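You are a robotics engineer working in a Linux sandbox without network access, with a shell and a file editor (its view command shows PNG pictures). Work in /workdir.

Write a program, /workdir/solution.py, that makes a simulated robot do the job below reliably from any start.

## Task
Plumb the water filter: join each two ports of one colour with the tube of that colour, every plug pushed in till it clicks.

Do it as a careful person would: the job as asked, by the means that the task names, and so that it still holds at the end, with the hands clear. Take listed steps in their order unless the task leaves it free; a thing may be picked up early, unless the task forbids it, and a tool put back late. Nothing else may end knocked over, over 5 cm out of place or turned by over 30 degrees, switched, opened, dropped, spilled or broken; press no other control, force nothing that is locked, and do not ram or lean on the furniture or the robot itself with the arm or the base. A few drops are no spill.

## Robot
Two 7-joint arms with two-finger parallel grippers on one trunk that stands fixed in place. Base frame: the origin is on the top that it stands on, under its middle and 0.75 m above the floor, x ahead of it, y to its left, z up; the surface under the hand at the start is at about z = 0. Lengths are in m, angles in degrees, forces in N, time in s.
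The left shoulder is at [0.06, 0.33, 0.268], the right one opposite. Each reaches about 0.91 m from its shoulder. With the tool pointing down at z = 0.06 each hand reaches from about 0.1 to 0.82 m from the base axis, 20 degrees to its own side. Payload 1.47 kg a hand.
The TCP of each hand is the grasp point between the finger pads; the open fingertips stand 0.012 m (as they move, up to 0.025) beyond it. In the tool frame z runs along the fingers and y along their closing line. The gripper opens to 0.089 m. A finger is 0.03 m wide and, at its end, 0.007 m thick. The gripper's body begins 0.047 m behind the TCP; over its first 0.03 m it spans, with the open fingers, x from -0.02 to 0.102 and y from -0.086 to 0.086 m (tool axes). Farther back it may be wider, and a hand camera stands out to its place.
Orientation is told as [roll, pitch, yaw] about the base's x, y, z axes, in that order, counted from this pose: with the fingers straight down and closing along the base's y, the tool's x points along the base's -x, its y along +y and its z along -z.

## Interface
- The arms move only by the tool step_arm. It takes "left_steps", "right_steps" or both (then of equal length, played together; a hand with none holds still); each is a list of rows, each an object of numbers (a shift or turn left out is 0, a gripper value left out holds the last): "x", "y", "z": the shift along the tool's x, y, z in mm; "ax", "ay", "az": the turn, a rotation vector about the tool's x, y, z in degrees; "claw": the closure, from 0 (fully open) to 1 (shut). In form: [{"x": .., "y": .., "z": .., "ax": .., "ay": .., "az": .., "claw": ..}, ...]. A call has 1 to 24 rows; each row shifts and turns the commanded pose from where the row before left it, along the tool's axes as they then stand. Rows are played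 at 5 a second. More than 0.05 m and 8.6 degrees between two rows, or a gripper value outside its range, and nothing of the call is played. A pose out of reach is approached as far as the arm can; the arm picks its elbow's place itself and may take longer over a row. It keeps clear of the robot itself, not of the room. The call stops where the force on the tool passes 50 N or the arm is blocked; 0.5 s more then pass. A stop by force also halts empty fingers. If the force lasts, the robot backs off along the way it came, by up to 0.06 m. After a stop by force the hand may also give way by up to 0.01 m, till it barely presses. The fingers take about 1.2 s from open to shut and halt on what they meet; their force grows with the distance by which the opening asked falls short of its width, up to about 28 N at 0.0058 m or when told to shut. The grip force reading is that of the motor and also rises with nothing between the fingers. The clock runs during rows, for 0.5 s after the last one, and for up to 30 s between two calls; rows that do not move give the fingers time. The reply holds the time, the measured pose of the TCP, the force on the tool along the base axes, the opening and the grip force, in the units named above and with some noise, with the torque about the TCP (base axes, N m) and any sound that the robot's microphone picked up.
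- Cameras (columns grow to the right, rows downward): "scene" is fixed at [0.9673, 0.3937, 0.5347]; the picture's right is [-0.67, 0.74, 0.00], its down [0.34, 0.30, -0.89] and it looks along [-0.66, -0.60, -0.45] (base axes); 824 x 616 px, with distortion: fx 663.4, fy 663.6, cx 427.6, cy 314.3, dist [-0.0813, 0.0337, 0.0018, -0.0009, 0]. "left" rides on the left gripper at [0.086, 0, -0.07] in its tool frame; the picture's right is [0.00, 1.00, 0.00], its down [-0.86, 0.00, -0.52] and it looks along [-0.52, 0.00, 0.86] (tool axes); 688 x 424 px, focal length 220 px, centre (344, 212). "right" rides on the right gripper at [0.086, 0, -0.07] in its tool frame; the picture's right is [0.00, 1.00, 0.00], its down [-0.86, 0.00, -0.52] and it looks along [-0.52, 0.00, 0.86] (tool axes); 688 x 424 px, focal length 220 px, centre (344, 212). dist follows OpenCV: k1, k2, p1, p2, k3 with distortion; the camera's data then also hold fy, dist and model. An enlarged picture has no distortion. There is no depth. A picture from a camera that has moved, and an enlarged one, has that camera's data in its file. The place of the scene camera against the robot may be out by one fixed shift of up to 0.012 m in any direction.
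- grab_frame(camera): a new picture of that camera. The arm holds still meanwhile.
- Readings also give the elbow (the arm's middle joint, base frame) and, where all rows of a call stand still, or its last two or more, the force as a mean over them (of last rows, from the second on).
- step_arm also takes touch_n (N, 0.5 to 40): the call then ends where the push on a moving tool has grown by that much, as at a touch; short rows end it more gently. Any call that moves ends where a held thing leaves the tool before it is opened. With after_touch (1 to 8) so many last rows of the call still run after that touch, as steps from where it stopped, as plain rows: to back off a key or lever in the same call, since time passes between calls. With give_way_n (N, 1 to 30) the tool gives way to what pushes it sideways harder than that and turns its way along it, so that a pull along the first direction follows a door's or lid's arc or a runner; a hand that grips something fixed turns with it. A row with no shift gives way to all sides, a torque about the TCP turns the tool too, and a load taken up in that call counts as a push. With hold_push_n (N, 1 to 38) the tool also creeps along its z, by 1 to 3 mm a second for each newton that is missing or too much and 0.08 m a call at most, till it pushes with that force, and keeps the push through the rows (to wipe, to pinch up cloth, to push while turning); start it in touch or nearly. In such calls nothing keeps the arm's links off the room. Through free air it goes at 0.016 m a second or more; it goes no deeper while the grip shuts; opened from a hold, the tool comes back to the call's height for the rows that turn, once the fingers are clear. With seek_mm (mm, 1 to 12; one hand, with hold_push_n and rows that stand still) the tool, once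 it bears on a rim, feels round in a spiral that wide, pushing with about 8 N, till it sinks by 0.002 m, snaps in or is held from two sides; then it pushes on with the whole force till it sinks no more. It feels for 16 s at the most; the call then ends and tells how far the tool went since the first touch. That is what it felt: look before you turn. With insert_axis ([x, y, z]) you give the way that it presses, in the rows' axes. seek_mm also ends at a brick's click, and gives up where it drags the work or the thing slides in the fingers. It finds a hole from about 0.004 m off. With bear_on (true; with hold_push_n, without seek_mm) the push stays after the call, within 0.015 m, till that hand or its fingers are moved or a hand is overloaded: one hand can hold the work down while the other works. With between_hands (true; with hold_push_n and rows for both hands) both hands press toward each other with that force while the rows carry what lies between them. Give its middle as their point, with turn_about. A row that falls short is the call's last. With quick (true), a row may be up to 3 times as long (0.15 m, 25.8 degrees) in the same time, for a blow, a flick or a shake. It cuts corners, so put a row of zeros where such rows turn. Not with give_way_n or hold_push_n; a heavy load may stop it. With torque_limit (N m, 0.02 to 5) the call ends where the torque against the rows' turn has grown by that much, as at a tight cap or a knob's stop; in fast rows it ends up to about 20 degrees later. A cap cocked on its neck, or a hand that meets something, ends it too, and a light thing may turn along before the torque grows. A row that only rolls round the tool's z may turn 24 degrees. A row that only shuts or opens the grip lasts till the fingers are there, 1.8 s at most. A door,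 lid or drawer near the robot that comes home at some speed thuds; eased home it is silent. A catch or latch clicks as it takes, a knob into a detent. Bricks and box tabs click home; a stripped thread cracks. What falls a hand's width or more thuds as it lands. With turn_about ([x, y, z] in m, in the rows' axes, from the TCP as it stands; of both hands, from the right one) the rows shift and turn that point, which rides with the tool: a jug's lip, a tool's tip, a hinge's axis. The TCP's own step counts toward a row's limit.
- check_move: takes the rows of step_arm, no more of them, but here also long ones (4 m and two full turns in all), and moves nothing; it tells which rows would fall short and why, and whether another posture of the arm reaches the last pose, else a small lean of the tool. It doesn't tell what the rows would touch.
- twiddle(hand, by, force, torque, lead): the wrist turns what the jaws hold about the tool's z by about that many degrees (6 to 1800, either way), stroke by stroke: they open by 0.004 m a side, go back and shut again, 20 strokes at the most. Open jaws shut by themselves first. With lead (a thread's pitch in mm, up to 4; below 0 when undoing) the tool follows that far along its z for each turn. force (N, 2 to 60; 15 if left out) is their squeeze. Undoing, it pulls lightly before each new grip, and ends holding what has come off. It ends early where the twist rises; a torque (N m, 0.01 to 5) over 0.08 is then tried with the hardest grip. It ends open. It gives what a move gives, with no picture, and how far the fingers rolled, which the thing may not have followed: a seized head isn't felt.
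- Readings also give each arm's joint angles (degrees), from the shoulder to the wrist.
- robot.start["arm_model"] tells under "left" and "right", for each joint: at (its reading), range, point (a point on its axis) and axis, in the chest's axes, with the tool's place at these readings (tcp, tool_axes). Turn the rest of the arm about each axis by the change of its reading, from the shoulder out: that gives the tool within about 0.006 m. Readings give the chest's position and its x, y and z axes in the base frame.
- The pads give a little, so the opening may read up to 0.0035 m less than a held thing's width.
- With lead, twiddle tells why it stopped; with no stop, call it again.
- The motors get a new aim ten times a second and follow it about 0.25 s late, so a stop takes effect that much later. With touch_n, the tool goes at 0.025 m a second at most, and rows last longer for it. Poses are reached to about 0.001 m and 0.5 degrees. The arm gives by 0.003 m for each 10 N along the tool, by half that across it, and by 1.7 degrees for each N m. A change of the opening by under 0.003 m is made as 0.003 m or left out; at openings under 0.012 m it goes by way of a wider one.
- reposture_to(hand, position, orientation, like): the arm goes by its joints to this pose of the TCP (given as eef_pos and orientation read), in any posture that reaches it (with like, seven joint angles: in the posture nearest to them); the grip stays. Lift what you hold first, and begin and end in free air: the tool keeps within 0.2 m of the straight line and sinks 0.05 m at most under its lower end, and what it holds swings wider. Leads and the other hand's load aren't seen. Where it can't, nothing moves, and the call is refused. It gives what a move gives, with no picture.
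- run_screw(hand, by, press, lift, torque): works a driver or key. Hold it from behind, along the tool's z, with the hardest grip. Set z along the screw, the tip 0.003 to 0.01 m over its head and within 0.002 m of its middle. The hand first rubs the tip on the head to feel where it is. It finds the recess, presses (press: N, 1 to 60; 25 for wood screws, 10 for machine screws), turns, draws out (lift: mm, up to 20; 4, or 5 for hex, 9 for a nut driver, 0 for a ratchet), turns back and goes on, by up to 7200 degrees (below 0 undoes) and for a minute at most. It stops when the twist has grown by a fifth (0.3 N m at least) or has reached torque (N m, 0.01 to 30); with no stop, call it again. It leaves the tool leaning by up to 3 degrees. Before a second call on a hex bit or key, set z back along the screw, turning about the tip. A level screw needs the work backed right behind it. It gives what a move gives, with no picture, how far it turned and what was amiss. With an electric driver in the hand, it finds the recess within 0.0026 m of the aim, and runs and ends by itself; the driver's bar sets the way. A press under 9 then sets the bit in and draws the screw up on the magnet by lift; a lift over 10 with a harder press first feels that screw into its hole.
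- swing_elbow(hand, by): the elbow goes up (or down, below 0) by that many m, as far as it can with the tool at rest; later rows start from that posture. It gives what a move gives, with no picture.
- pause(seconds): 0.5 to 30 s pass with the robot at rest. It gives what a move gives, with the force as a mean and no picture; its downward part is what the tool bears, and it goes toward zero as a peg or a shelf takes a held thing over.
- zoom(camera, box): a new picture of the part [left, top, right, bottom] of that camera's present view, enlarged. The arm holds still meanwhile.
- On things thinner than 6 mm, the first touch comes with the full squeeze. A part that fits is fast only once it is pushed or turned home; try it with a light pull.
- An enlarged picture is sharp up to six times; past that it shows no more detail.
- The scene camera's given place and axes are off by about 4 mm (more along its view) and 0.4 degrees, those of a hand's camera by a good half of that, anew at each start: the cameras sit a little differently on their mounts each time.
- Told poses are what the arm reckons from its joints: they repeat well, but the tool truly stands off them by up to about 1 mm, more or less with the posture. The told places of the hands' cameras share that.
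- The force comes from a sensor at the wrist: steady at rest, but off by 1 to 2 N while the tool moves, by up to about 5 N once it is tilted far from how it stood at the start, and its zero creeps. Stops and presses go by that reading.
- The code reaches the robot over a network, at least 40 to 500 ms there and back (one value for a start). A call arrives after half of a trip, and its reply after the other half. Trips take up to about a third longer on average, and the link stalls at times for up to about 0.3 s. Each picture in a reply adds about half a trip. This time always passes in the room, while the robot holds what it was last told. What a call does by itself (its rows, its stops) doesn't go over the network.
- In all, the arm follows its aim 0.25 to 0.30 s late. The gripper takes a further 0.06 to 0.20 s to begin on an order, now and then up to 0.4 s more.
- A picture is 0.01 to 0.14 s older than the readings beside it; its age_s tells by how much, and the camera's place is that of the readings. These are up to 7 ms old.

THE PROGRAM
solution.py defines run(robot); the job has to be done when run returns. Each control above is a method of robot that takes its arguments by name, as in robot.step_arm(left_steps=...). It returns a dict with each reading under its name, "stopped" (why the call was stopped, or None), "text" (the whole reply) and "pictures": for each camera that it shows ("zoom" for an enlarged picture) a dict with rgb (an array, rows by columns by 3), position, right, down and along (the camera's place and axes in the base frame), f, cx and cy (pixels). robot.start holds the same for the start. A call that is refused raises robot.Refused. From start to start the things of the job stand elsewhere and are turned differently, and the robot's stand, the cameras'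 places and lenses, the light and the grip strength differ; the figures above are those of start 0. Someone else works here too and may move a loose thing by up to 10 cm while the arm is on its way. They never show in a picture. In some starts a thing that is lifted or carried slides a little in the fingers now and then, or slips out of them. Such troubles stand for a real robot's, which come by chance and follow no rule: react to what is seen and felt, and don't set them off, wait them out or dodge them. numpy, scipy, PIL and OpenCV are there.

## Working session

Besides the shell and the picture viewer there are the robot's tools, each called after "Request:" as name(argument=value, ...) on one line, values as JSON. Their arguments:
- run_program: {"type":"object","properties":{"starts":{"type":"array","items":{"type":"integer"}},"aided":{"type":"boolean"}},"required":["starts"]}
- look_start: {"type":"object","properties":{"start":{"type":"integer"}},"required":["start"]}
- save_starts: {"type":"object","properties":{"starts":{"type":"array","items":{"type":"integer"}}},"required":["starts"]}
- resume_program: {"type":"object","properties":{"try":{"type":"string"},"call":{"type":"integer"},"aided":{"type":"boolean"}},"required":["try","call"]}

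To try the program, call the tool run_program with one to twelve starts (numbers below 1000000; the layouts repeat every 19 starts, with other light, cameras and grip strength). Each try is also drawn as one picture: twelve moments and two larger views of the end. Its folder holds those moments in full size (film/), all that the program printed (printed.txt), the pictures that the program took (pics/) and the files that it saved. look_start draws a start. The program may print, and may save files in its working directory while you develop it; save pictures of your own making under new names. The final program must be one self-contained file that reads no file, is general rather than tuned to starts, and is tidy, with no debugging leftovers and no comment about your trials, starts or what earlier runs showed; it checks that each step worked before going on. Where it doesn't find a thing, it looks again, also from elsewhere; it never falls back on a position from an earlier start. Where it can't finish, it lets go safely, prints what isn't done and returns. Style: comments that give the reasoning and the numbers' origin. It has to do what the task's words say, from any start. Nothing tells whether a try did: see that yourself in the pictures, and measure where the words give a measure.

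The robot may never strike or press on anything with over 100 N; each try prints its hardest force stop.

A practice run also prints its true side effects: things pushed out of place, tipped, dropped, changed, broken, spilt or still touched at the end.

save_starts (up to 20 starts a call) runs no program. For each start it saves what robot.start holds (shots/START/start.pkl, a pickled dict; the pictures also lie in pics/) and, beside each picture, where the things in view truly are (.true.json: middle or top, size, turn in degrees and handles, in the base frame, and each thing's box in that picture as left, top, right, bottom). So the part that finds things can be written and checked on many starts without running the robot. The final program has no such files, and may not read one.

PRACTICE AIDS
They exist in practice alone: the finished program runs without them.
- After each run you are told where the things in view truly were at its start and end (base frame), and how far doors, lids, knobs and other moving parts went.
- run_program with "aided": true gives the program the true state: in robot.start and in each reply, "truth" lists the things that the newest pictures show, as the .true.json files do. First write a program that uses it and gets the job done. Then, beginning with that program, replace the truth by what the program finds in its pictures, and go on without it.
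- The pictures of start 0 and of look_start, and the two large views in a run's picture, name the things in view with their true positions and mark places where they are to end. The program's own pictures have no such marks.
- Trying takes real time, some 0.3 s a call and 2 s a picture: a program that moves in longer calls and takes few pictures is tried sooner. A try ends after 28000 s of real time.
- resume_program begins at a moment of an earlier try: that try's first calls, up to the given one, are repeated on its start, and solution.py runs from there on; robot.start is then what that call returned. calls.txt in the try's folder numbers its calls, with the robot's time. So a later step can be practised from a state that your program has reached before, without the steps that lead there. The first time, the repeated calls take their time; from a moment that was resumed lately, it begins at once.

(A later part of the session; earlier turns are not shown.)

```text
'red plug', 'centre': [0.371, -0.095, 0.007], 'size': [0.015, 0.013, 0.043], 'yaw': 91.0, 'tilt': 90, 'foot_top_z': [0.0, 0.013]}, {'name': 'red plug', 'centre': [0.37, -0.035, 0.007], 'size': [0.015, 0.013, 0.043], 'yaw': 91.0, 'tilt': 90, 'foot_top_z': [0.0, 0.013]}, {'name': 'orange tube', 'centre': [0.53, 0.119, 0.004], 'corners': [[0.59, 0.135, 0.003], [0.457, 0.16, 0.007], [0.449, 0.1, 0.007], [0.579, 0.084, 0.003]], 'top_z': 0.007}, {'name': 'orange plug', 'centre': [0.422, 0.103, 0.007], 'size': [0.015, 0.013, 0.043], 'yaw': 83.0, 'tilt': 90, 'foot_top_z': [0.0, 0.013]}, {'name': 'orange plug', 'centre': [0.429, 0.163, 0.007], 'size': [0.015, 0.013, 0.043], 'yaw': 83.0, 'tilt': 90, 'foot_top_z': [0.0, 0.013]}, {'name': 'blue tube', 'centre': [0.465, 0.156, 0.006], 'corners': [[0.531, 0.147, 0.009],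 [0.529, 0.178, 0.007], [0.389, 0.17, 0.007], [0.384, 0.123, 0.007]], 'top_z': 0.009}, {'name': 'blue plug', 'centre': [0.357, 0.124, 0.007], 'size': [0.015, 0.013, 0.043], 'yaw': 86.0, 'tilt': 90, 'foot_top_z': [0.0, 0.013]}, {'name': 'blue plug', 'centre': [0.362, 0.17, 0.007], 'size': [0.015, 0.013, 0.043], 'yaw': 90.0, 'tilt': 90, 'foot_top_z': [0.0, 0.013]}, {'name': 'yellow tube', 'centre': [0.468, 0.239, 0.004], 'corners': [[0.528, 0.255, 0.003], [0.394, 0.278, 0.007], [0.387, 0.219, 0.007], [0.517, 0.204, 0.003]], 'top_z': 0.007}, {'name': 'yellow plug', 'centre': [0.36, 0.222, 0.007], 'size': [0.015, 0.013, 0.043], 'yaw': 83.0, 'tilt': 90, 'foot_top_z': [0.0, 0.013]}, {'name': 'yellow plug', 'centre': [0.367, 0.282, 0.007], 'size': [0.015, 0.013, 0.043], 'yaw': 83.0, 'tilt': 90, 'foot_top_z': [0.0, 0.013]}, {'name': 'purple tube', 'centre': [0.54, 0.33, 0.004], 'corners': [[0.594, 0.304, 0.003], [0.597, 0.356, 0.003], [0.46, 0.356, 0.007], [0.463, 0.296, 0.007]], 'top_z': 0.007}], 'pictures': {}}
top [308.1   6.5 105.4] 58.8
[309.1   4.5 105.2] [-0.4  1.1  1.9] 60.5 ['clock: 60.5', "left joints allow a turn about the tool's z of: [230.0, -120.0]", 'stops so far: 1, the hardest at 50 N', 'stopped in row 6 (left hand): the force on the tool passed its limit at 50 N (the readings are from after the stop); the commanded pose is now the measured one']
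right 0 0.2 [ 6.14 -0.68 -2.83] [0.  0.4 0.2]
right 1 0.6 [10.96  0.22 -5.79] [0.  0.4 0.2]
right 2 2.3 [12.81 -0.72 -3.73] [-0.1  0.3  0.2]
right 3 3.4 [15.25 -1.33 -2.49] [0.1 0.3 0.1]
right 4 5.9 [14.96 -0.86 -0.1 ] [0.  0.4 0.2]
right 5 7.9 [16.62  0.02 -0.85] [0.  0.2 0.1]
after [-0.42 -0.08 -0.1 ]

start 6: the program ran to its end; ended at 71 s after 62 calls; force stops 0; side effects: none; picture: runs/009_start6/film.png
truly, at the start (base frame, m): green tube middle [0.463, -0.232, 0.004]; green plug middle [0.377, -0.3, 0.007], turned 113.0 degrees; green plug middle [0.354, -0.245, 0.007], turned 113.0 degrees; red tube middle [0.489, -0.083, 0.004]; red plug middle [0.394, -0.14, 0.007], turned 105.0 degrees; red plug middle [0.378, -0.083, 0.007], turned 105.0 degrees; orange tube middle [0.523, -0.001, 0.004]; orange plug middle [0.416, -0.025, 0.007], turned 87.0 degrees; orange plug middle [0.42, 0.035, 0.007], turned 87.0 degrees; blue tube middle [0.486, 0.132, 0.004]; blue plug middle [0.383, 0.093, 0.007], turned 95.0 degrees; blue plug middle [0.378, 0.153, 0.007], turned 95.0 degrees; yellow tube middle [0.464, 0.265, 0.004]; yellow plug middle [0.362, 0.239, 0.007], turned 89.0 degrees; yellow plug middle [0.358, 0.264, 0.007], turned 106.0 degrees; purple tube middle [0.511, 0.355, 0.007]
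truly, at the end (base frame, m): green tube middle [0.463, -0.232, 0.004]; green plug middle [0.377, -0.3, 0.007], turned 113.0 degrees; green plug middle [0.354, -0.245, 0.007], turned 113.0 degrees; red tube middle [0.489, -0.083, 0.004]; red plug middle [0.394, -0.14, 0.007], turned 105.0 degrees; red plug middle [0.378, -0.083, 0.007], turned 105.0 degrees; orange tube middle [0.523, -0.001, 0.004]; orange plug middle [0.416, -0.025, 0.007], turned 87.0 degrees; orange plug middle [0.42, 0.035, 0.007], turned 87.0 degrees; blue tube middle [0.486, 0.132, 0.004]; blue plug middle [0.383, 0.093, 0.007], turned 95.0 degrees; blue plug middle [0.378, 0.153, 0.007], turned 95.0 degrees; yellow tube middle [0.464, 0.265, 0.004]; yellow plug middle [0.362, 0.239, 0.007], turned 89.0 degrees; yellow plug middle [0.358, 0.264, 0.007], turned 106.0 degrees; purple tube middle [0.511, 0.355, 0.007]
 -0.075, 0.007], [0.421, -0.133, 0.007]], 'top_z': 0.007}, {'name': 'red plug', 'centre': [0.394, -0.14, 0.007], 'size': [0.015, 0.013, 0.043], 'yaw': 105.0, 'tilt': 90, 'foot_top_z': [0.0, 0.013]}, {'name': 'red plug', 'centre': [0.378, -0.083, 0.007], 'size': [0.015, 0.013, 0.043], 'yaw': 105.0, 'tilt': 90, 'foot_top_z': [0.0, 0.013]}, {'name': 'orange tube', 'centre': [0.523, -0.001, 0.004], 'corners': [[0.582, 0.018, 0.003], [0.447, 0.033, 0.007], [0.444, -0.027, 0.007], [0.575, -0.033, 0.003]], 'top_z': 0.007}, {'name': 'orange plug', 'centre': [0.416, -0.025, 0.007], 'size': [0.015, 0.013, 0.043], 'yaw': 87.0, 'tilt': 90, 'foot_top_z': [0.0, 0.013]}, {'name': 'orange plug', 'centre': [0.42, 0.035, 0.007], 'size': [0.015, 0.013, 0.043], 'yaw': 87.0, 'tilt': 90, 'foot_top_z': [0.0, 0.013]}, {'name': 'blue tube', 'centre': [0.486, 0.132, 0.004], 'corners': [[0.55, 0.12, 0.003],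 [0.548, 0.156, 0.003], [0.405, 0.155, 0.007], [0.41, 0.096, 0.007]], 'top_z': 0.007}, {'name': 'blue plug', 'centre': [0.383, 0.093, 0.007], 'size': [0.015, 0.013, 0.043], 'yaw': 95.0, 'tilt': 90, 'foot_top_z': [0.0, 0.013]}, {'name': 'blue plug', 'centre': [0.378, 0.153, 0.007], 'size': [0.015, 0.013, 0.043], 'yaw': 95.0, 'tilt': 90, 'foot_top_z': [0.0, 0.013]}, {'name': 'yellow tube', 'centre': [0.464, 0.265, 0.004], 'corners': [[0.52, 0.244, 0.003], [0.517, 0.296, 0.003], [0.384, 0.271, 0.007], [0.389, 0.239, 0.007]], 'top_z': 0.007}, {'name': 'yellow plug', 'centre': [0.362, 0.239, 0.007], 'size': [0.015, 0.013, 0.043], 'yaw': 89.0, 'tilt': 90, 'foot_top_z': [0.0, 0.013]}, {'name': 'yellow plug', 'centre': [0.358, 0.264, 0.007], 'size': [0.015, 0.013, 0.043], 'yaw': 106.0, 'tilt': 90, 'foot_top_z': [0.0, 0.013]}, {'name': 'purple tube', 'centre': [0.511, 0.355, 0.007], 'corners': [[0.572, 0.356, 0.004], [0.445, 0.385, 0.006], [0.439, 0.379, 0.011], [0.558, 0.314, 0.003]], 'top_z': 0.012}], 'pictures': {}}
top [244.7  18.8 105.3] 56.3
[244.8  15.5 105. ] [-8.6  8.9 32.3] 59.1 ['clock: 59.1', "left joints allow a turn about the tool's z of: [230.0, -160.0]"]
right 0 0.1 [ 5.28 -0.59 -0.19] [-7.5  7.4 29.5]
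right 1 0.5 [12.51 -3.79 -4.03] [-7.8  7.5 29.6]
right 2 0.6 [19.24 -4.41 -8.23] [-7.8  7.4 29.5]
right 3 0.9 [ 24.49  -8.34 -11.16] [-7.6  7.5 29.6]
right 4 3.1 [26.22 -7.02 -9.54] [-9.   6.9 29.3]
right 5 4.6 [28.11 -6.95 -7.08] [-9.6  6.5 29.4]
left arm: stopped in row 3 (left hand): the held thing left the tool; the commanded pose is now the measured one
after [0. 0. 0.]

start 7: the program ran to its end; ended at 72 s after 60 calls; force stops 0; side effects: none; picture: runs/009_start7/film.png
truly, at the start (base frame, m): green tube middle [0.524, -0.262, 0.004]; green plug middle [0.417, -0.236, 0.007], turned 60.0 degrees; green plug middle [0.447, -0.184, 0.007], turned 60.0 degrees; red tube middle [0.532, -0.044, 0.004]; red plug middle [0.45, -0.118, 0.007], turned 116.0 degrees; red plug middle [0.424, -0.064, 0.007], turned 116.0 degrees; orange tube middle [0.446, 0.118, 0.01]; orange plug middle [0.498, 0.023, 0.007], turned -165.0 degrees; orange plug middle [0.464, 0.016, 0.007], turned -153.0 degrees; blue tube middle [0.469, 0.138, 0.004]; blue plug middle [0.362, 0.161, 0.007], turned 63.0 degrees; blue plug middle [0.382, 0.199, 0.007], turned 71.0 degrees; yellow tube middle [0.517, 0.257, 0.004]; yellow plug middle [0.408, 0.243, 0.007], turned 82.0 degrees; yellow plug middle [0.416, 0.302, 0.007], turned 82.0 degrees; purple tube middle [0.481, 0.412, 0.004]
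truly, at the end (base frame, m): green tube middle [0.524, -0.262, 0.004]; green plug middle [0.417, -0.236, 0.007], turned 60.0 degrees; green plug middle [0.447, -0.184, 0.007], turned 60.0 degrees; red tube middle [0.532, -0.044, 0.004]; red plug middle [0.45, -0.118, 0.007], turned 116.0 degrees; red plug middle [0.424, -0.064, 0.007], turned 116.0 degrees; orange tube middle [0.446, 0.118, 0.01]; orange plug middle [0.498, 0.023, 0.007], turned -165.0 degrees; orange plug middle [0.464, 0.016, 0.007], turned -153.0 degrees; blue tube middle [0.469, 0.138, 0.004]; blue plug middle [0.362, 0.161, 0.007], turned 63.0 degrees; blue plug middle [0.382, 0.199, 0.007], turned 71.0 degrees; yellow tube middle [0.517, 0.257, 0.004]; yellow plug middle [0.408, 0.243, 0.007], turned 82.0 degrees; yellow plug middle [0.416, 0.302, 0.007], turned 82.0 degrees; purple tube middle [0.481, 0.412, 0.004]
': [[0.597, -0.033, 0.003], [0.58, -0.001, 0.003], [0.448, -0.052, 0.007], [0.475, -0.106, 0.007]], 'top_z': 0.007}, {'name': 'red plug', 'centre': [0.45, -0.118, 0.007], 'size': [0.015, 0.013, 0.043], 'yaw': 116.0, 'tilt': 90, 'foot_top_z': [0.0, 0.013]}, {'name': 'red plug', 'centre': [0.424, -0.064, 0.007], 'size': [0.015, 0.013, 0.043], 'yaw': 116.0, 'tilt': 90, 'foot_top_z': [0.0, 0.013]}, {'name': 'orange tube', 'centre': [0.446, 0.118, 0.01], 'corners': [[0.491, 0.049, 0.009], [0.457, 0.176, 0.011], [0.406, 0.167, 0.012], [0.452, 0.04, 0.008]], 'top_z': 0.012}, {'name': 'orange plug', 'centre': [0.498, 0.023, 0.007], 'size': [0.015, 0.013, 0.043], 'yaw': -165.0, 'tilt': 86, 'foot_top_z': [-0.001, 0.015]}, {'name': 'orange plug', 'centre': [0.464, 0.016, 0.007], 'size': [0.015, 0.013, 0.043], 'yaw': -153.0, 'tilt': 88, 'foot_top_z': [0.0, 0.014]}, {'name': 'blue tube', 'centre':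 [0.469, 0.138, 0.004], 'corners': [[0.535, 0.127, 0.003], [0.408, 0.19, 0.007], [0.387, 0.148, 0.006], [0.525, 0.098, 0.003]], 'top_z': 0.007}, {'name': 'blue plug', 'centre': [0.362, 0.161, 0.007], 'size': [0.015, 0.013, 0.043], 'yaw': 63.0, 'tilt': 90, 'foot_top_z': [0.0, 0.013]}, {'name': 'blue plug', 'centre': [0.382, 0.199, 0.007], 'size': [0.015, 0.013, 0.043], 'yaw': 71.0, 'tilt': 90, 'foot_top_z': [0.0, 0.013]}, {'name': 'yellow tube', 'centre': [0.517, 0.257, 0.004], 'corners': [[0.577, 0.272, 0.003], [0.443, 0.298, 0.007], [0.435, 0.239, 0.007], [0.565, 0.222, 0.003]], 'top_z': 0.007}, {'name': 'yellow plug', 'centre': [0.408, 0.243, 0.007], 'size': [0.015, 0.013, 0.043], 'yaw': 82.0, 'tilt': 90, 'foot_top_z': [0.0, 0.013]}, {'name': 'yellow plug', 'centre': [0.416, 0.302, 0.007], 'size': [0.015, 0.013, 0.043], 'yaw': 82.0, 'tilt': 90, 'foot_top_z': [0.0, 0.013]}, {'name': 'purple tube', 'centre': [0.481, 0.412, 0.004], 'corners': [[0.542, 0.423, 0.003], [0.411, 0.458, 0.007], [0.399, 0.399, 0.007], [0.527, 0.373, 0.003]], 'top_z': 0.007}], 'pictures': {}}
top [298.1  20.5 105.4] 56.6
[298.7  17.9 105.3] [-9.2  5.2 29.1] 59.4 ['clock: 59.4', "left joints allow a turn about the tool's z of: [220.0, -120.0]"]
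right 0 0.2 [ 5.31  0.22 -1.36] [-10.    6.   31.4]
right 1 0.5 [11.86 -1.14 -6.12] [-10.    6.3  31.7]
right 2 1.1 [17.61 -2.23 -8.15] [-10.    6.5  31.9]
right 3 1.3 [ 23.18  -3.38 -11.51] [-9.7  6.  31.7]
right 4 2.5 [ 28.13  -5.26 -13.25] [-10.    6.2  31.6]
right 5 3.9 [ 28.6   -3.5  -10.59] [-9.5  5.5 29.3]
left arm: fell short
after [ -0.15   3.09 -14.4 ]

start 10: the program ran to its end; ended at 73 s after 60 calls; force stops 0; side effects: none; picture: runs/009_start10/film.png
truly, at the start (base frame, m): green tube middle [0.446, -0.388, 0.004]; green plug middle [0.336, -0.397, 0.007], turned 79.0 degrees; green plug middle [0.347, -0.338, 0.007], turned 79.0 degrees; red tube middle [0.554, -0.252, 0.004]; red plug middle [0.445, -0.238, 0.007], turned 67.0 degrees; red plug middle [0.468, -0.183, 0.007], turned 67.0 degrees; orange tube middle [0.467, -0.111, 0.004]; orange plug middle [0.364, -0.149, 0.007], turned 95.0 degrees; orange plug middle [0.359, -0.089, 0.007], turned 95.0 degrees; blue tube middle [0.496, -0.006, 0.004]; blue plug middle [0.391, -0.037, 0.007], turned 89.0 degrees; blue plug middle [0.389, 0.027, 0.007], turned 89.0 degrees; yellow tube middle [0.428, -0.023, 0.01]; yellow plug middle [0.327, -0.01, 0.009], turned -85.0 degrees; yellow plug middle [0.333, 0.016, 0.008], turned -125.0 degrees; purple tube middle [0.529, 0.29, 0.004]
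truly, at the end (base frame, m): green tube middle [0.446, -0.388, 0.004]; green plug middle [0.336, -0.397, 0.007], turned 79.0 degrees; green plug middle [0.347, -0.338, 0.007], turned 79.0 degrees; red tube middle [0.554, -0.252, 0.004]; red plug middle [0.445, -0.238, 0.007], turned 67.0 degrees; red plug middle [0.468, -0.183, 0.007], turned 67.0 degrees; orange tube middle [0.467, -0.111, 0.004]; orange plug middle [0.364, -0.149, 0.007], turned 95.0 degrees; orange plug middle [0.359, -0.089, 0.007], turned 95.0 degrees; blue tube middle [0.496, -0.006, 0.004]; blue plug middle [0.391, -0.037, 0.007], turned 89.0 degrees; blue plug middle [0.389, 0.027, 0.007], turned 89.0 degrees; yellow tube middle [0.428, -0.023, 0.01]; yellow plug middle [0.327, -0.01, 0.009], turned -85.0 degrees; yellow plug middle [0.333, 0.016, 0.008], turned -125.0 degrees; purple tube middle [0.529, 0.29, 0.004]
rners': [[0.618, -0.26, 0.003], [0.494, -0.193, 0.007], [0.47, -0.249, 0.007], [0.605, -0.293, 0.003]], 'top_z': 0.007}, {'name': 'red plug', 'centre': [0.445, -0.238, 0.007], 'size': [0.015, 0.013, 0.043], 'yaw': 67.0, 'tilt': 90, 'foot_top_z': [0.0, 0.013]}, {'name': 'red plug', 'centre': [0.468, -0.183, 0.007], 'size': [0.015, 0.013, 0.043], 'yaw': 67.0, 'tilt': 90, 'foot_top_z': [0.0, 0.013]}, {'name': 'orange tube', 'centre': [0.467, -0.111, 0.004], 'corners': [[0.522, -0.135, 0.003], [0.523, -0.083, 0.003], [0.387, -0.087, 0.007], [0.392, -0.147, 0.007]], 'top_z': 0.007}, {'name': 'orange plug', 'centre': [0.364, -0.149, 0.007], 'size': [0.015, 0.013, 0.043], 'yaw': 95.0, 'tilt': 90, 'foot_top_z': [0.0, 0.013]}, {'name': 'orange plug', 'centre': [0.359, -0.089, 0.007], 'size': [0.015, 0.013, 0.043], 'yaw': 95.0, 'tilt': 90, 'foot_top_z': [0.0, 0.013]}, {'name': 'blue tube',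 'centre': [0.496, -0.006, 0.004], 'corners': [[0.559, -0.023, 0.003], [0.559, 0.014, 0.003], [0.417, 0.026, 0.007], [0.419, -0.038, 0.007]], 'top_z': 0.007}, {'name': 'blue plug', 'centre': [0.391, -0.037, 0.007], 'size': [0.015, 0.013, 0.043], 'yaw': 89.0, 'tilt': 90, 'foot_top_z': [0.0, 0.013]}, {'name': 'blue plug', 'centre': [0.389, 0.027, 0.007], 'size': [0.015, 0.013, 0.043], 'yaw': 89.0, 'tilt': 90, 'foot_top_z': [0.0, 0.013]}, {'name': 'yellow tube', 'centre': [0.428, -0.023, 0.01], 'corners': [[0.488, -0.017, 0.005], [0.356, 0.001, 0.01], [0.355, -0.008, 0.006], [0.477, -0.059, 0.013]], 'top_z': 0.017}, {'name': 'yellow plug', 'centre': [0.327, -0.01, 0.009], 'size': [0.015, 0.013, 0.043], 'yaw': -85.0, 'tilt': 95, 'foot_top_z': [0.0, 0.018]}, {'name': 'yellow plug', 'centre': [0.333, 0.016, 0.008], 'size': [0.015, 0.013, 0.043], 'yaw': -125.0, 'tilt': 85, 'foot_top_z': [-0.002, 0.017]}, {'name': 'purple tube', 'centre': [0.529, 0.29, 0.004], 'corners': [[0.589, 0.286, 0.003], [0.572, 0.335, 0.003], [0.445, 0.286, 0.007], [0.47, 0.231, 0.007]], 'top_z': 0.007}], 'pictures': {}}
top [268.7 -16.6 105.2] 57.1
[269.4 -13.9 104.9] [-9.  -5.1 30.7] 59.3 ['clock: 59.3', "right joints allow a turn about the tool's z of: [120.0, -230.0]"]
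left 0 0.1 [ 6.11  1.37 -2.36] [-9.  -5.2 30.6]
left 1 0.4 [11.57  2.06 -4.12] [-9.  -5.1 30.5]
left 2 0.6 [17.1   3.38 -8.15] [-9.1 -5.1 30.5]
left 3 0.9 [ 22.05   2.37 -10.93] [-9.  -5.2 30.6]
left 4 2.0 [ 26.38   3.72 -12.02] [-9.1 -5.1 30.6]
left 5 5.2 [24.53  4.43 -7.81] [-10.7  -4.5  30.1]
right arm: fell short
after [  0.73  -3.5  -14.  ]

start 11: the program ran to its end; ended at 74 s after 62 calls; force stops 1, the hardest at 50 N; side effects: none; picture: runs/009_start11/film.png
truly, at the start (base frame, m): green tube middle [0.606, -0.344, 0.005]; green plug middle [0.505, -0.397, 0.007], turned 101.0 degrees; green plug middle [0.497, -0.314, 0.007], turned 92.0 degrees; red tube middle [0.552, -0.27, 0.007]; red plug middle [0.45, -0.238, 0.007], turned 54.0 degrees; red plug middle [0.476, -0.186, 0.007], turned 57.0 degrees; orange tube middle [0.566, -0.113, 0.004]; orange plug middle [0.456, -0.117, 0.007], turned 76.0 degrees; orange plug middle [0.47, -0.059, 0.007], turned 76.0 degrees; blue tube middle [0.481, -0.007, 0.004]; blue plug middle [0.371, -0.019, 0.007], turned 80.0 degrees; blue plug middle [0.381, 0.04, 0.007], turned 80.0 degrees; yellow tube middle [0.555, 0.118, 0.004]; yellow plug middle [0.452, 0.081, 0.007], turned 94.0 degrees; yellow plug middle [0.447, 0.141, 0.007], turned 94.0 degrees; purple tube middle [0.535, 0.259, 0.004]
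truly, at the end (base frame, m): green tube middle [0.606, -0.344, 0.005]; green plug middle [0.505, -0.397, 0.007], turned 101.0 degrees; green plug middle [0.497, -0.314, 0.007], turned 92.0 degrees; red tube middle [0.552, -0.27, 0.007]; red plug middle [0.45, -0.238, 0.007], turned 54.0 degrees; red plug middle [0.476, -0.186, 0.007], turned 57.0 degrees; orange tube middle [0.566, -0.113, 0.004]; orange plug middle [0.456, -0.117, 0.007], turned 76.0 degrees; orange plug middle [0.47, -0.059, 0.007], turned 76.0 degrees; blue tube middle [0.481, -0.007, 0.004]; blue plug middle [0.371, -0.019, 0.007], turned 80.0 degrees; blue plug middle [0.381, 0.04, 0.007], turned 80.0 degrees; yellow tube middle [0.555, 0.118, 0.004]; yellow plug middle [0.452, 0.081, 0.007], turned 94.0 degrees; yellow plug middle [0.447, 0.141, 0.007], turned 94.0 degrees; purple tube middle [0.535, 0.259, 0.004]
552, -0.27, 0.007], 'corners': [[0.615, -0.293, 0.013], [0.499, -0.201, 0.007], [0.472, -0.254, 0.007], [0.597, -0.318, 0.008]], 'top_z': 0.013}, {'name': 'red plug', 'centre': [0.45, -0.238, 0.007], 'size': [0.015, 0.013, 0.043], 'yaw': 54.0, 'tilt': 90, 'foot_top_z': [0.0, 0.014]}, {'name': 'red plug', 'centre': [0.476, -0.186, 0.007], 'size': [0.015, 0.013, 0.043], 'yaw': 57.0, 'tilt': 90, 'foot_top_z': [0.0, 0.014]}, {'name': 'orange tube', 'centre': [0.566, -0.113, 0.004], 'corners': [[0.627, -0.105, 0.003], [0.497, -0.065, 0.007], [0.483, -0.124, 0.007], [0.61, -0.154, 0.003]], 'top_z': 0.007}, {'name': 'orange plug', 'centre': [0.456, -0.117, 0.007], 'size': [0.015, 0.013, 0.043], 'yaw': 76.0, 'tilt': 90, 'foot_top_z': [0.0, 0.013]}, {'name': 'orange plug', 'centre': [0.47, -0.059, 0.007], 'size': [0.015, 0.013, 0.043], 'yaw': 76.0, 'tilt': 90, 'foot_top_z': [0.0, 0.013]}, {'name':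 'blue tube', 'centre': [0.481, -0.007, 0.004], 'corners': [[0.546, 0.001, 0.003], [0.408, 0.036, 0.007], [0.398, -0.023, 0.007], [0.539, -0.035, 0.003]], 'top_z': 0.007}, {'name': 'blue plug', 'centre': [0.371, -0.019, 0.007], 'size': [0.015, 0.013, 0.043], 'yaw': 80.0, 'tilt': 90, 'foot_top_z': [0.0, 0.013]}, {'name': 'blue plug', 'centre': [0.381, 0.04, 0.007], 'size': [0.015, 0.013, 0.043], 'yaw': 80.0, 'tilt': 90, 'foot_top_z': [0.0, 0.013]}, {'name': 'yellow tube', 'centre': [0.555, 0.118, 0.004], 'corners': [[0.61, 0.093, 0.003], [0.611, 0.145, 0.003], [0.475, 0.143, 0.007], [0.479, 0.083, 0.007]], 'top_z': 0.007}, {'name': 'yellow plug', 'centre': [0.452, 0.081, 0.007], 'size': [0.015, 0.013, 0.043], 'yaw': 94.0, 'tilt': 90, 'foot_top_z': [0.0, 0.013]}, {'name': 'yellow plug', 'centre': [0.447, 0.141, 0.007], 'size': [0.015, 0.013, 0.043], 'yaw': 94.0, 'tilt': 90, 'foot_top_z': [0.0, 0.013]}, {'name': 'purple tube', 'centre': [0.535, 0.259, 0.004], 'corners': [[0.597, 0.255, 0.003], [0.477, 0.319, 0.007], [0.452, 0.265, 0.007], [0.571, 0.21, 0.003]], 'top_z': 0.007}], 'pictures': {}}
top [308.3 -28.2 105.4] 59.4
[309.  -26.6 105.1] [-10.1  -7.8  29.6] 61.7 ['clock: 61.7', "right joints allow a turn about the tool's z of: [120.0, -220.0]"]
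left 0 0.2 [ 5.71  0.25 -3.02] [-10.1  -7.8  29.5]
left 1 0.5 [ 9.85  1.57 -3.92] [-10.   -7.7  29.5]
left 2 0.7 [16.44  2.52 -7.39] [-10.1  -7.7  29.6]
left 3 1.0 [ 22.67   0.44 -11.62] [-10.   -7.7  29.6]
left 4 3.5 [ 23.01   0.51 -10.69] [-0.2 -0.7  0.7]
left 5 3.7 [ 4.71 -0.25 -2.29] [-0.1 -0.3  0. ]
after [-1.49 -1.15 -1.1 ]

start 13: the program ran to its end; ended at 70 s after 62 calls; force stops 1, the hardest at 50 N; side effects: none; picture: runs/009_start13/film.png
truly, at the start (base frame, m): green tube middle [0.48, -0.246, 0.004]; green plug middle [0.378, -0.287, 0.007], turned 96.0 degrees; green plug middle [0.371, -0.228, 0.007], turned 96.0 degrees; red tube middle [0.488, -0.064, 0.004]; red plug middle [0.386, -0.106, 0.007], turned 96.0 degrees; red plug middle [0.379, -0.046, 0.007], turned 97.0 degrees; orange tube middle [0.501, 0.103, 0.007]; orange plug middle [0.437, 0.016, 0.007], turned 127.0 degrees; orange plug middle [0.404, 0.054, 0.007], turned 132.0 degrees; blue tube middle [0.494, 0.131, 0.005]; blue plug middle [0.388, 0.142, 0.007], turned 69.0 degrees; blue plug middle [0.397, 0.178, 0.007], turned 79.0 degrees; yellow tube middle [0.475, 0.321, 0.004]; yellow plug middle [0.374, 0.28, 0.007], turned 96.0 degrees; yellow plug middle [0.367, 0.34, 0.007], turned 97.0 degrees; purple tube middle [0.443, 0.424, 0.004]
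truly, at the end (base frame, m): green tube middle [0.48, -0.246, 0.004]; green plug middle [0.378, -0.287, 0.007], turned 96.0 degrees; green plug middle [0.371, -0.228, 0.007], turned 96.0 degrees; red tube middle [0.488, -0.064, 0.004]; red plug middle [0.386, -0.106, 0.007], turned 96.0 degrees; red plug middle [0.379, -0.046, 0.007], turned 97.0 degrees; orange tube middle [0.501, 0.103, 0.007]; orange plug middle [0.437, 0.016, 0.007], turned 127.0 degrees; orange plug middle [0.404, 0.054, 0.007], turned 132.0 degrees; blue tube middle [0.494, 0.131, 0.005]; blue plug middle [0.388, 0.142, 0.007], turned 69.0 degrees; blue plug middle [0.397, 0.178, 0.007], turned 79.0 degrees; yellow tube middle [0.475, 0.321, 0.004]; yellow plug middle [0.374, 0.28, 0.007], turned 96.0 degrees; yellow plug middle [0.367, 0.34, 0.007], turned 97.0 degrees; purple tube middle [0.443, 0.424, 0.004]
 [0.386, -0.106, 0.007], 'size': [0.015, 0.013, 0.043], 'yaw': 96.0, 'tilt': 90, 'foot_top_z': [0.0, 0.013]}, {'name': 'red plug', 'centre': [0.379, -0.046, 0.007], 'size': [0.015, 0.013, 0.043], 'yaw': 97.0, 'tilt': 90, 'foot_top_z': [0.0, 0.013]}, {'name': 'orange tube', 'centre': [0.501, 0.103, 0.007], 'corners': [[0.56, 0.115, 0.012], [0.53, 0.157, 0.01], [0.424, 0.072, 0.006], [0.459, 0.033, 0.007]], 'top_z': 0.012}, {'name': 'orange plug', 'centre': [0.437, 0.016, 0.007], 'size': [0.015, 0.013, 0.043], 'yaw': 127.0, 'tilt': 89, 'foot_top_z': [0.0, 0.013]}, {'name': 'orange plug', 'centre': [0.404, 0.054, 0.007], 'size': [0.015, 0.013, 0.043], 'yaw': 132.0, 'tilt': 91, 'foot_top_z': [0.0, 0.014]}, {'name': 'blue tube', 'centre': [0.494, 0.131, 0.005], 'corners': [[0.56, 0.132, 0.003], [0.424, 0.172, 0.007], [0.414, 0.133, 0.009], [0.55, 0.098, 0.004]], 'top_z': 0.009}, {'name': 'blue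 plug', 'centre': [0.388, 0.142, 0.007], 'size': [0.015, 0.013, 0.043], 'yaw': 69.0, 'tilt': 86, 'foot_top_z': [-0.001, 0.015]}, {'name': 'blue plug', 'centre': [0.397, 0.178, 0.007], 'size': [0.015, 0.013, 0.043], 'yaw': 79.0, 'tilt': 90, 'foot_top_z': [0.0, 0.013]}, {'name': 'yellow tube', 'centre': [0.475, 0.321, 0.004], 'corners': [[0.531, 0.299, 0.003], [0.53, 0.351, 0.003], [0.394, 0.343, 0.007], [0.401, 0.283, 0.007]], 'top_z': 0.007}, {'name': 'yellow plug', 'centre': [0.374, 0.28, 0.007], 'size': [0.015, 0.013, 0.043], 'yaw': 96.0, 'tilt': 90, 'foot_top_z': [0.0, 0.013]}, {'name': 'yellow plug', 'centre': [0.367, 0.34, 0.007], 'size': [0.015, 0.013, 0.043], 'yaw': 97.0, 'tilt': 90, 'foot_top_z': [0.0, 0.013]}, {'name': 'purple tube', 'centre': [0.443, 0.424, 0.004], 'corners': [[0.498, 0.398, 0.003], [0.5, 0.45, 0.003], [0.363, 0.449, 0.007], [0.367, 0.389, 0.007]], 'top_z': 0.007}], 'pictures': {}}
top [255.3  -4.1 104.9] 56.8
[256.   -6.1 105.1] [-0.1  0.7  1.7] 58.4 ['clock: 58.4', "left joints allow a turn about the tool's z of: [230.0, -120.0]", 'stops so far: 1, the hardest at 50 N', 'stopped in row 6 (left hand): the force on the tool passed its limit at 50 N (the readings are from after the stop); the commanded pose is now the measured one']
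right 0 0.2 [ 6.13 -0.2  -1.81] [ 0.  -0.1 -0.2]
right 1 0.3 [11.98 -3.55 -3.42] [ 0.  -0.1 -0.3]
right 2 1.9 [13.2  -2.22 -3.09] [ 0.2 -0.3  0. ]
right 3 5.7 [11.26 -1.98 -1.1 ] [ 0.1  0.  -0.2]
right 4 7.0 [14.05 -0.83 -1.94] [ 0.3 -0.1 -0.2]
right 5 8.8 [16.23 -1.63 -0.44] [ 0.1 -0.1 -0.2]
after [-0.27  0.31 -0.3 ]

start 14: the program ran to its end; ended at 73 s after 62 calls; force stops 0; side effects: none; picture: runs/009_start14/film.png
truly, at the start (base frame, m): green tube middle [0.547, -0.215, 0.004]; green plug middle [0.446, -0.259, 0.007], turned 98.0 degrees; green plug middle [0.438, -0.199, 0.007], turned 98.0 degrees; red tube middle [0.532, -0.082, 0.004]; red plug middle [0.431, -0.128, 0.007], turned 99.0 degrees; red plug middle [0.422, -0.068, 0.007], turned 99.0 degrees; orange tube middle [0.484, 0.033, 0.004]; orange plug middle [0.376, 0.012, 0.007], turned 85.0 degrees; orange plug middle [0.381, 0.071, 0.007], turned 86.0 degrees; blue tube middle [0.523, 0.189, 0.005]; blue plug middle [0.417, 0.212, 0.007], turned -88.0 degrees; blue plug middle [0.417, 0.172, 0.007], turned -97.0 degrees; yellow tube middle [0.471, 0.321, 0.004]; yellow plug middle [0.396, 0.24, 0.007], turned 122.0 degrees; yellow plug middle [0.365, 0.292, 0.007], turned 122.0 degrees; purple tube middle [0.461, 0.476, 0.004]
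truly, at the end (base frame, m): green tube middle [0.547, -0.215, 0.004]; green plug middle [0.446, -0.259, 0.007], turned 98.0 degrees; green plug middle [0.438, -0.199, 0.007], turned 98.0 degrees; red tube middle [0.532, -0.082, 0.004]; red plug middle [0.431, -0.128, 0.007], turned 99.0 degrees; red plug middle [0.422, -0.068, 0.007], turned 99.0 degrees; orange tube middle [0.484, 0.033, 0.004]; orange plug middle [0.376, 0.012, 0.007], turned 85.0 degrees; orange plug middle [0.381, 0.071, 0.007], turned 86.0 degrees; blue tube middle [0.523, 0.189, 0.005]; blue plug middle [0.417, 0.212, 0.007], turned -88.0 degrees; blue plug middle [0.417, 0.172, 0.007], turned -97.0 degrees; yellow tube middle [0.471, 0.321, 0.004]; yellow plug middle [0.396, 0.24, 0.007], turned 122.0 degrees; yellow plug middle [0.365, 0.292, 0.007], turned 122.0 degrees; purple tube middle [0.461, 0.476, 0.004]
orners': [[0.597, -0.09, 0.003], [0.59, -0.055, 0.003], [0.45, -0.064, 0.007], [0.459, -0.124, 0.007]], 'top_z': 0.007}, {'name': 'red plug', 'centre': [0.431, -0.128, 0.007], 'size': [0.015, 0.013, 0.043], 'yaw': 99.0, 'tilt': 90, 'foot_top_z': [0.0, 0.013]}, {'name': 'red plug', 'centre': [0.422, -0.068, 0.007], 'size': [0.015, 0.013, 0.043], 'yaw': 99.0, 'tilt': 90, 'foot_top_z': [0.0, 0.013]}, {'name': 'orange tube', 'centre': [0.484, 0.033, 0.004], 'corners': [[0.543, 0.051, 0.003], [0.408, 0.069, 0.007], [0.404, 0.01, 0.007], [0.535, 0.0, 0.003]], 'top_z': 0.007}, {'name': 'orange plug', 'centre': [0.376, 0.012, 0.007], 'size': [0.015, 0.013, 0.043], 'yaw': 85.0, 'tilt': 90, 'foot_top_z': [0.0, 0.013]}, {'name': 'orange plug', 'centre': [0.381, 0.071, 0.007], 'size': [0.015, 0.013, 0.043], 'yaw': 86.0, 'tilt': 90, 'foot_top_z': [0.0, 0.013]}, {'name': 'blue tube', 'centre': [0.523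, 0.189, 0.005], 'corners': [[0.59, 0.199, 0.003], [0.444, 0.213, 0.006], [0.444, 0.169, 0.006], [0.586, 0.169, 0.003]], 'top_z': 0.007}, {'name': 'blue plug', 'centre': [0.417, 0.212, 0.007], 'size': [0.015, 0.013, 0.043], 'yaw': -88.0, 'tilt': 92, 'foot_top_z': [0.0, 0.015]}, {'name': 'blue plug', 'centre': [0.417, 0.172, 0.007], 'size': [0.015, 0.013, 0.043], 'yaw': -97.0, 'tilt': 92, 'foot_top_z': [0.0, 0.015]}, {'name': 'yellow tube', 'centre': [0.471, 0.321, 0.004], 'corners': [[0.531, 0.324, 0.003], [0.508, 0.371, 0.003], [0.388, 0.306, 0.007], [0.42, 0.255, 0.007]], 'top_z': 0.007}, {'name': 'yellow plug', 'centre': [0.396, 0.24, 0.007], 'size': [0.015, 0.013, 0.043], 'yaw': 122.0, 'tilt': 90, 'foot_top_z': [0.0, 0.013]}, {'name': 'yellow plug', 'centre': [0.365, 0.292, 0.007], 'size': [0.015, 0.013, 0.043], 'yaw': 122.0, 'tilt': 90, 'foot_top_z': [0.0, 0.013]}, {'name': 'purple tube', 'centre': [0.461, 0.476, 0.004], 'corners': [[0.521, 0.468, 0.003], [0.507, 0.518, 0.003], [0.377, 0.478, 0.007], [0.398, 0.421, 0.007]], 'top_z': 0.007}], 'pictures': {}}
top [312.6  -8.9 105.5] 58.0
[313.1 -12.2 104.8] [-10.6   6.9  32. ] 60.2 ['clock: 60.2', "left joints allow a turn about the tool's z of: [230.0, -120.0]"]
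right 0 0.2 [ 5.16 -0.82 -0.6 ] [-10.6   6.6  32. ]
right 1 0.4 [10.22 -1.76 -4.13] [-10.7   6.6  32. ]
right 2 0.6 [16.58 -0.77 -8.29] [-10.7   6.6  32. ]
right 3 0.9 [ 21.47  -3.23 -11.08] [-10.7   6.6  31.9]
right 4 1.2 [ 26.36  -2.46 -14.71] [-9.9  5.2 29.4]
right 5 6.5 [22.32 -2.73 -9.76] [-14.7   5.1  31.1]
left arm: fell short
after [  1.82   4.28 -14.9 ]

start 16: the program ran to its end; ended at 72 s after 63 calls; force stops 0; side effects: none; picture: runs/009_start16/film.png
truly, at the start (base frame, m): green tube middle [0.512, -0.237, 0.006]; green plug middle [0.414, -0.283, 0.007], turned 99.0 degrees; green plug middle [0.402, -0.23, 0.007], turned 101.0 degrees; red tube middle [0.573, -0.202, 0.005]; red plug middle [0.47, -0.165, 0.007], turned 54.0 degrees; red plug middle [0.506, -0.113, 0.007], turned 52.0 degrees; orange tube middle [0.512, -0.005, 0.006]; orange plug middle [0.423, -0.064, 0.007], turned 108.0 degrees; orange plug middle [0.406, -0.026, 0.007], turned 116.0 degrees; blue tube middle [0.55, 0.022, 0.005]; blue plug middle [0.442, 0.049, 0.007], turned 60.0 degrees; blue plug middle [0.476, 0.104, 0.007], turned 59.0 degrees; yellow tube middle [0.504, 0.269, 0.004]; yellow plug middle [0.403, 0.22, 0.007], turned 102.0 degrees; yellow plug middle [0.399, 0.278, 0.007], turned 104.0 degrees; purple tube middle [0.594, 0.335, 0.006]
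truly, at the end (base frame, m): green tube middle [0.512, -0.237, 0.006]; green plug middle [0.414, -0.283, 0.007], turned 99.0 degrees; green plug middle [0.402, -0.23, 0.007], turned 101.0 degrees; red tube middle [0.573, -0.202, 0.005]; red plug middle [0.47, -0.165, 0.007], turned 54.0 degrees; red plug middle [0.506, -0.113, 0.007], turned 52.0 degrees; orange tube middle [0.512, -0.005, 0.006]; orange plug middle [0.423, -0.064, 0.007], turned 108.0 degrees; orange plug middle [0.406, -0.026, 0.007], turned 116.0 degrees; blue tube middle [0.55, 0.022, 0.005]; blue plug middle [0.442, 0.049, 0.007], turned 60.0 degrees; blue plug middle [0.476, 0.104, 0.007], turned 59.0 degrees; yellow tube middle [0.504, 0.269, 0.004]; yellow plug middle [0.403, 0.22, 0.007], turned 102.0 degrees; yellow plug middle [0.399, 0.278, 0.007], turned 104.0 degrees; purple tube middle [0.594, 0.335, 0.006]
rs': [[0.633, -0.225, 0.003], [0.528, -0.13, 0.007], [0.492, -0.181, 0.009], [0.613, -0.254, 0.003]], 'top_z': 0.009}, {'name': 'red plug', 'centre': [0.47, -0.165, 0.007], 'size': [0.015, 0.013, 0.043], 'yaw': 54.0, 'tilt': 85, 'foot_top_z': [-0.001, 0.015]}, {'name': 'red plug', 'centre': [0.506, -0.113, 0.007], 'size': [0.015, 0.013, 0.043], 'yaw': 52.0, 'tilt': 90, 'foot_top_z': [0.0, 0.013]}, {'name': 'orange tube', 'centre': [0.512, -0.005, 0.006], 'corners': [[0.573, -0.011, 0.01], [0.557, 0.038, 0.006], [0.431, -0.014, 0.007], [0.45, -0.056, 0.007]], 'top_z': 0.01}, {'name': 'orange plug', 'centre': [0.423, -0.064, 0.007], 'size': [0.015, 0.013, 0.043], 'yaw': 108.0, 'tilt': 90, 'foot_top_z': [0.0, 0.014]}, {'name': 'orange plug', 'centre': [0.406, -0.026, 0.007], 'size': [0.015, 0.013, 0.043], 'yaw': 116.0, 'tilt': 90, 'foot_top_z': [0.0, 0.013]}, {'name': 'blue tube', 'centre':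 [0.55, 0.022, 0.005], 'corners': [[0.614, 0.004, 0.003], [0.5, 0.09, 0.007], [0.466, 0.035, 0.009], [0.593, -0.026, 0.003]], 'top_z': 0.009}, {'name': 'blue plug', 'centre': [0.442, 0.049, 0.007], 'size': [0.015, 0.013, 0.043], 'yaw': 60.0, 'tilt': 86, 'foot_top_z': [-0.001, 0.015]}, {'name': 'blue plug', 'centre': [0.476, 0.104, 0.007], 'size': [0.015, 0.013, 0.043], 'yaw': 59.0, 'tilt': 90, 'foot_top_z': [0.0, 0.013]}, {'name': 'yellow tube', 'centre': [0.504, 0.269, 0.004], 'corners': [[0.559, 0.249, 0.003], [0.554, 0.305, 0.003], [0.425, 0.285, 0.007], [0.43, 0.225, 0.007]], 'top_z': 0.007}, {'name': 'yellow plug', 'centre': [0.403, 0.22, 0.007], 'size': [0.015, 0.013, 0.043], 'yaw': 102.0, 'tilt': 90, 'foot_top_z': [0.0, 0.013]}, {'name': 'yellow plug', 'centre': [0.399, 0.278, 0.007], 'size': [0.015, 0.013, 0.043], 'yaw': 104.0, 'tilt': 90, 'foot_top_z': [0.0, 0.013]}, {'name': 'purple tube', 'centre': [0.594, 0.335, 0.006], 'corners': [[0.651, 0.313, 0.003], [0.54, 0.391, 0.007], [0.538, 0.384, 0.019], [0.613, 0.278, 0.004]], 'top_z': 0.019}], 'pictures': {}}
top [301.   17.1 105.2] 57.4
[301.7  14.  104.8] [-7.7  4.8 29.5] 60.2 ['clock: 60.2', "left joints allow a turn about the tool's z of: [230.0, -120.0]"]
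right 0 0.2 [ 6.37  1.64 -3.5 ] [-10.    4.6  30.6]
right 1 0.3 [11.65  0.71 -4.76] [-9.7  4.6 30.7]
right 2 0.6 [16.35  1.72 -7.68] [-9.9  4.5 30.9]
right 3 0.9 [ 22.55  -0.02 -11.25] [-9.7  4.8 30.7]
right 4 1.8 [ 27.22   1.53 -13.22] [-10.6   4.4  30.9]
right 5 4.3 [ 28.05  -0.34 -12.35] [-11.4   3.9  31.2]
left arm: fell short
after [  0.4    4.65 -13.  ]

start 17: the program ran to its end; ended at 83 s after 63 calls; force stops 1, the hardest at 50 N; side effects: none; picture: runs/009_start17/film.png
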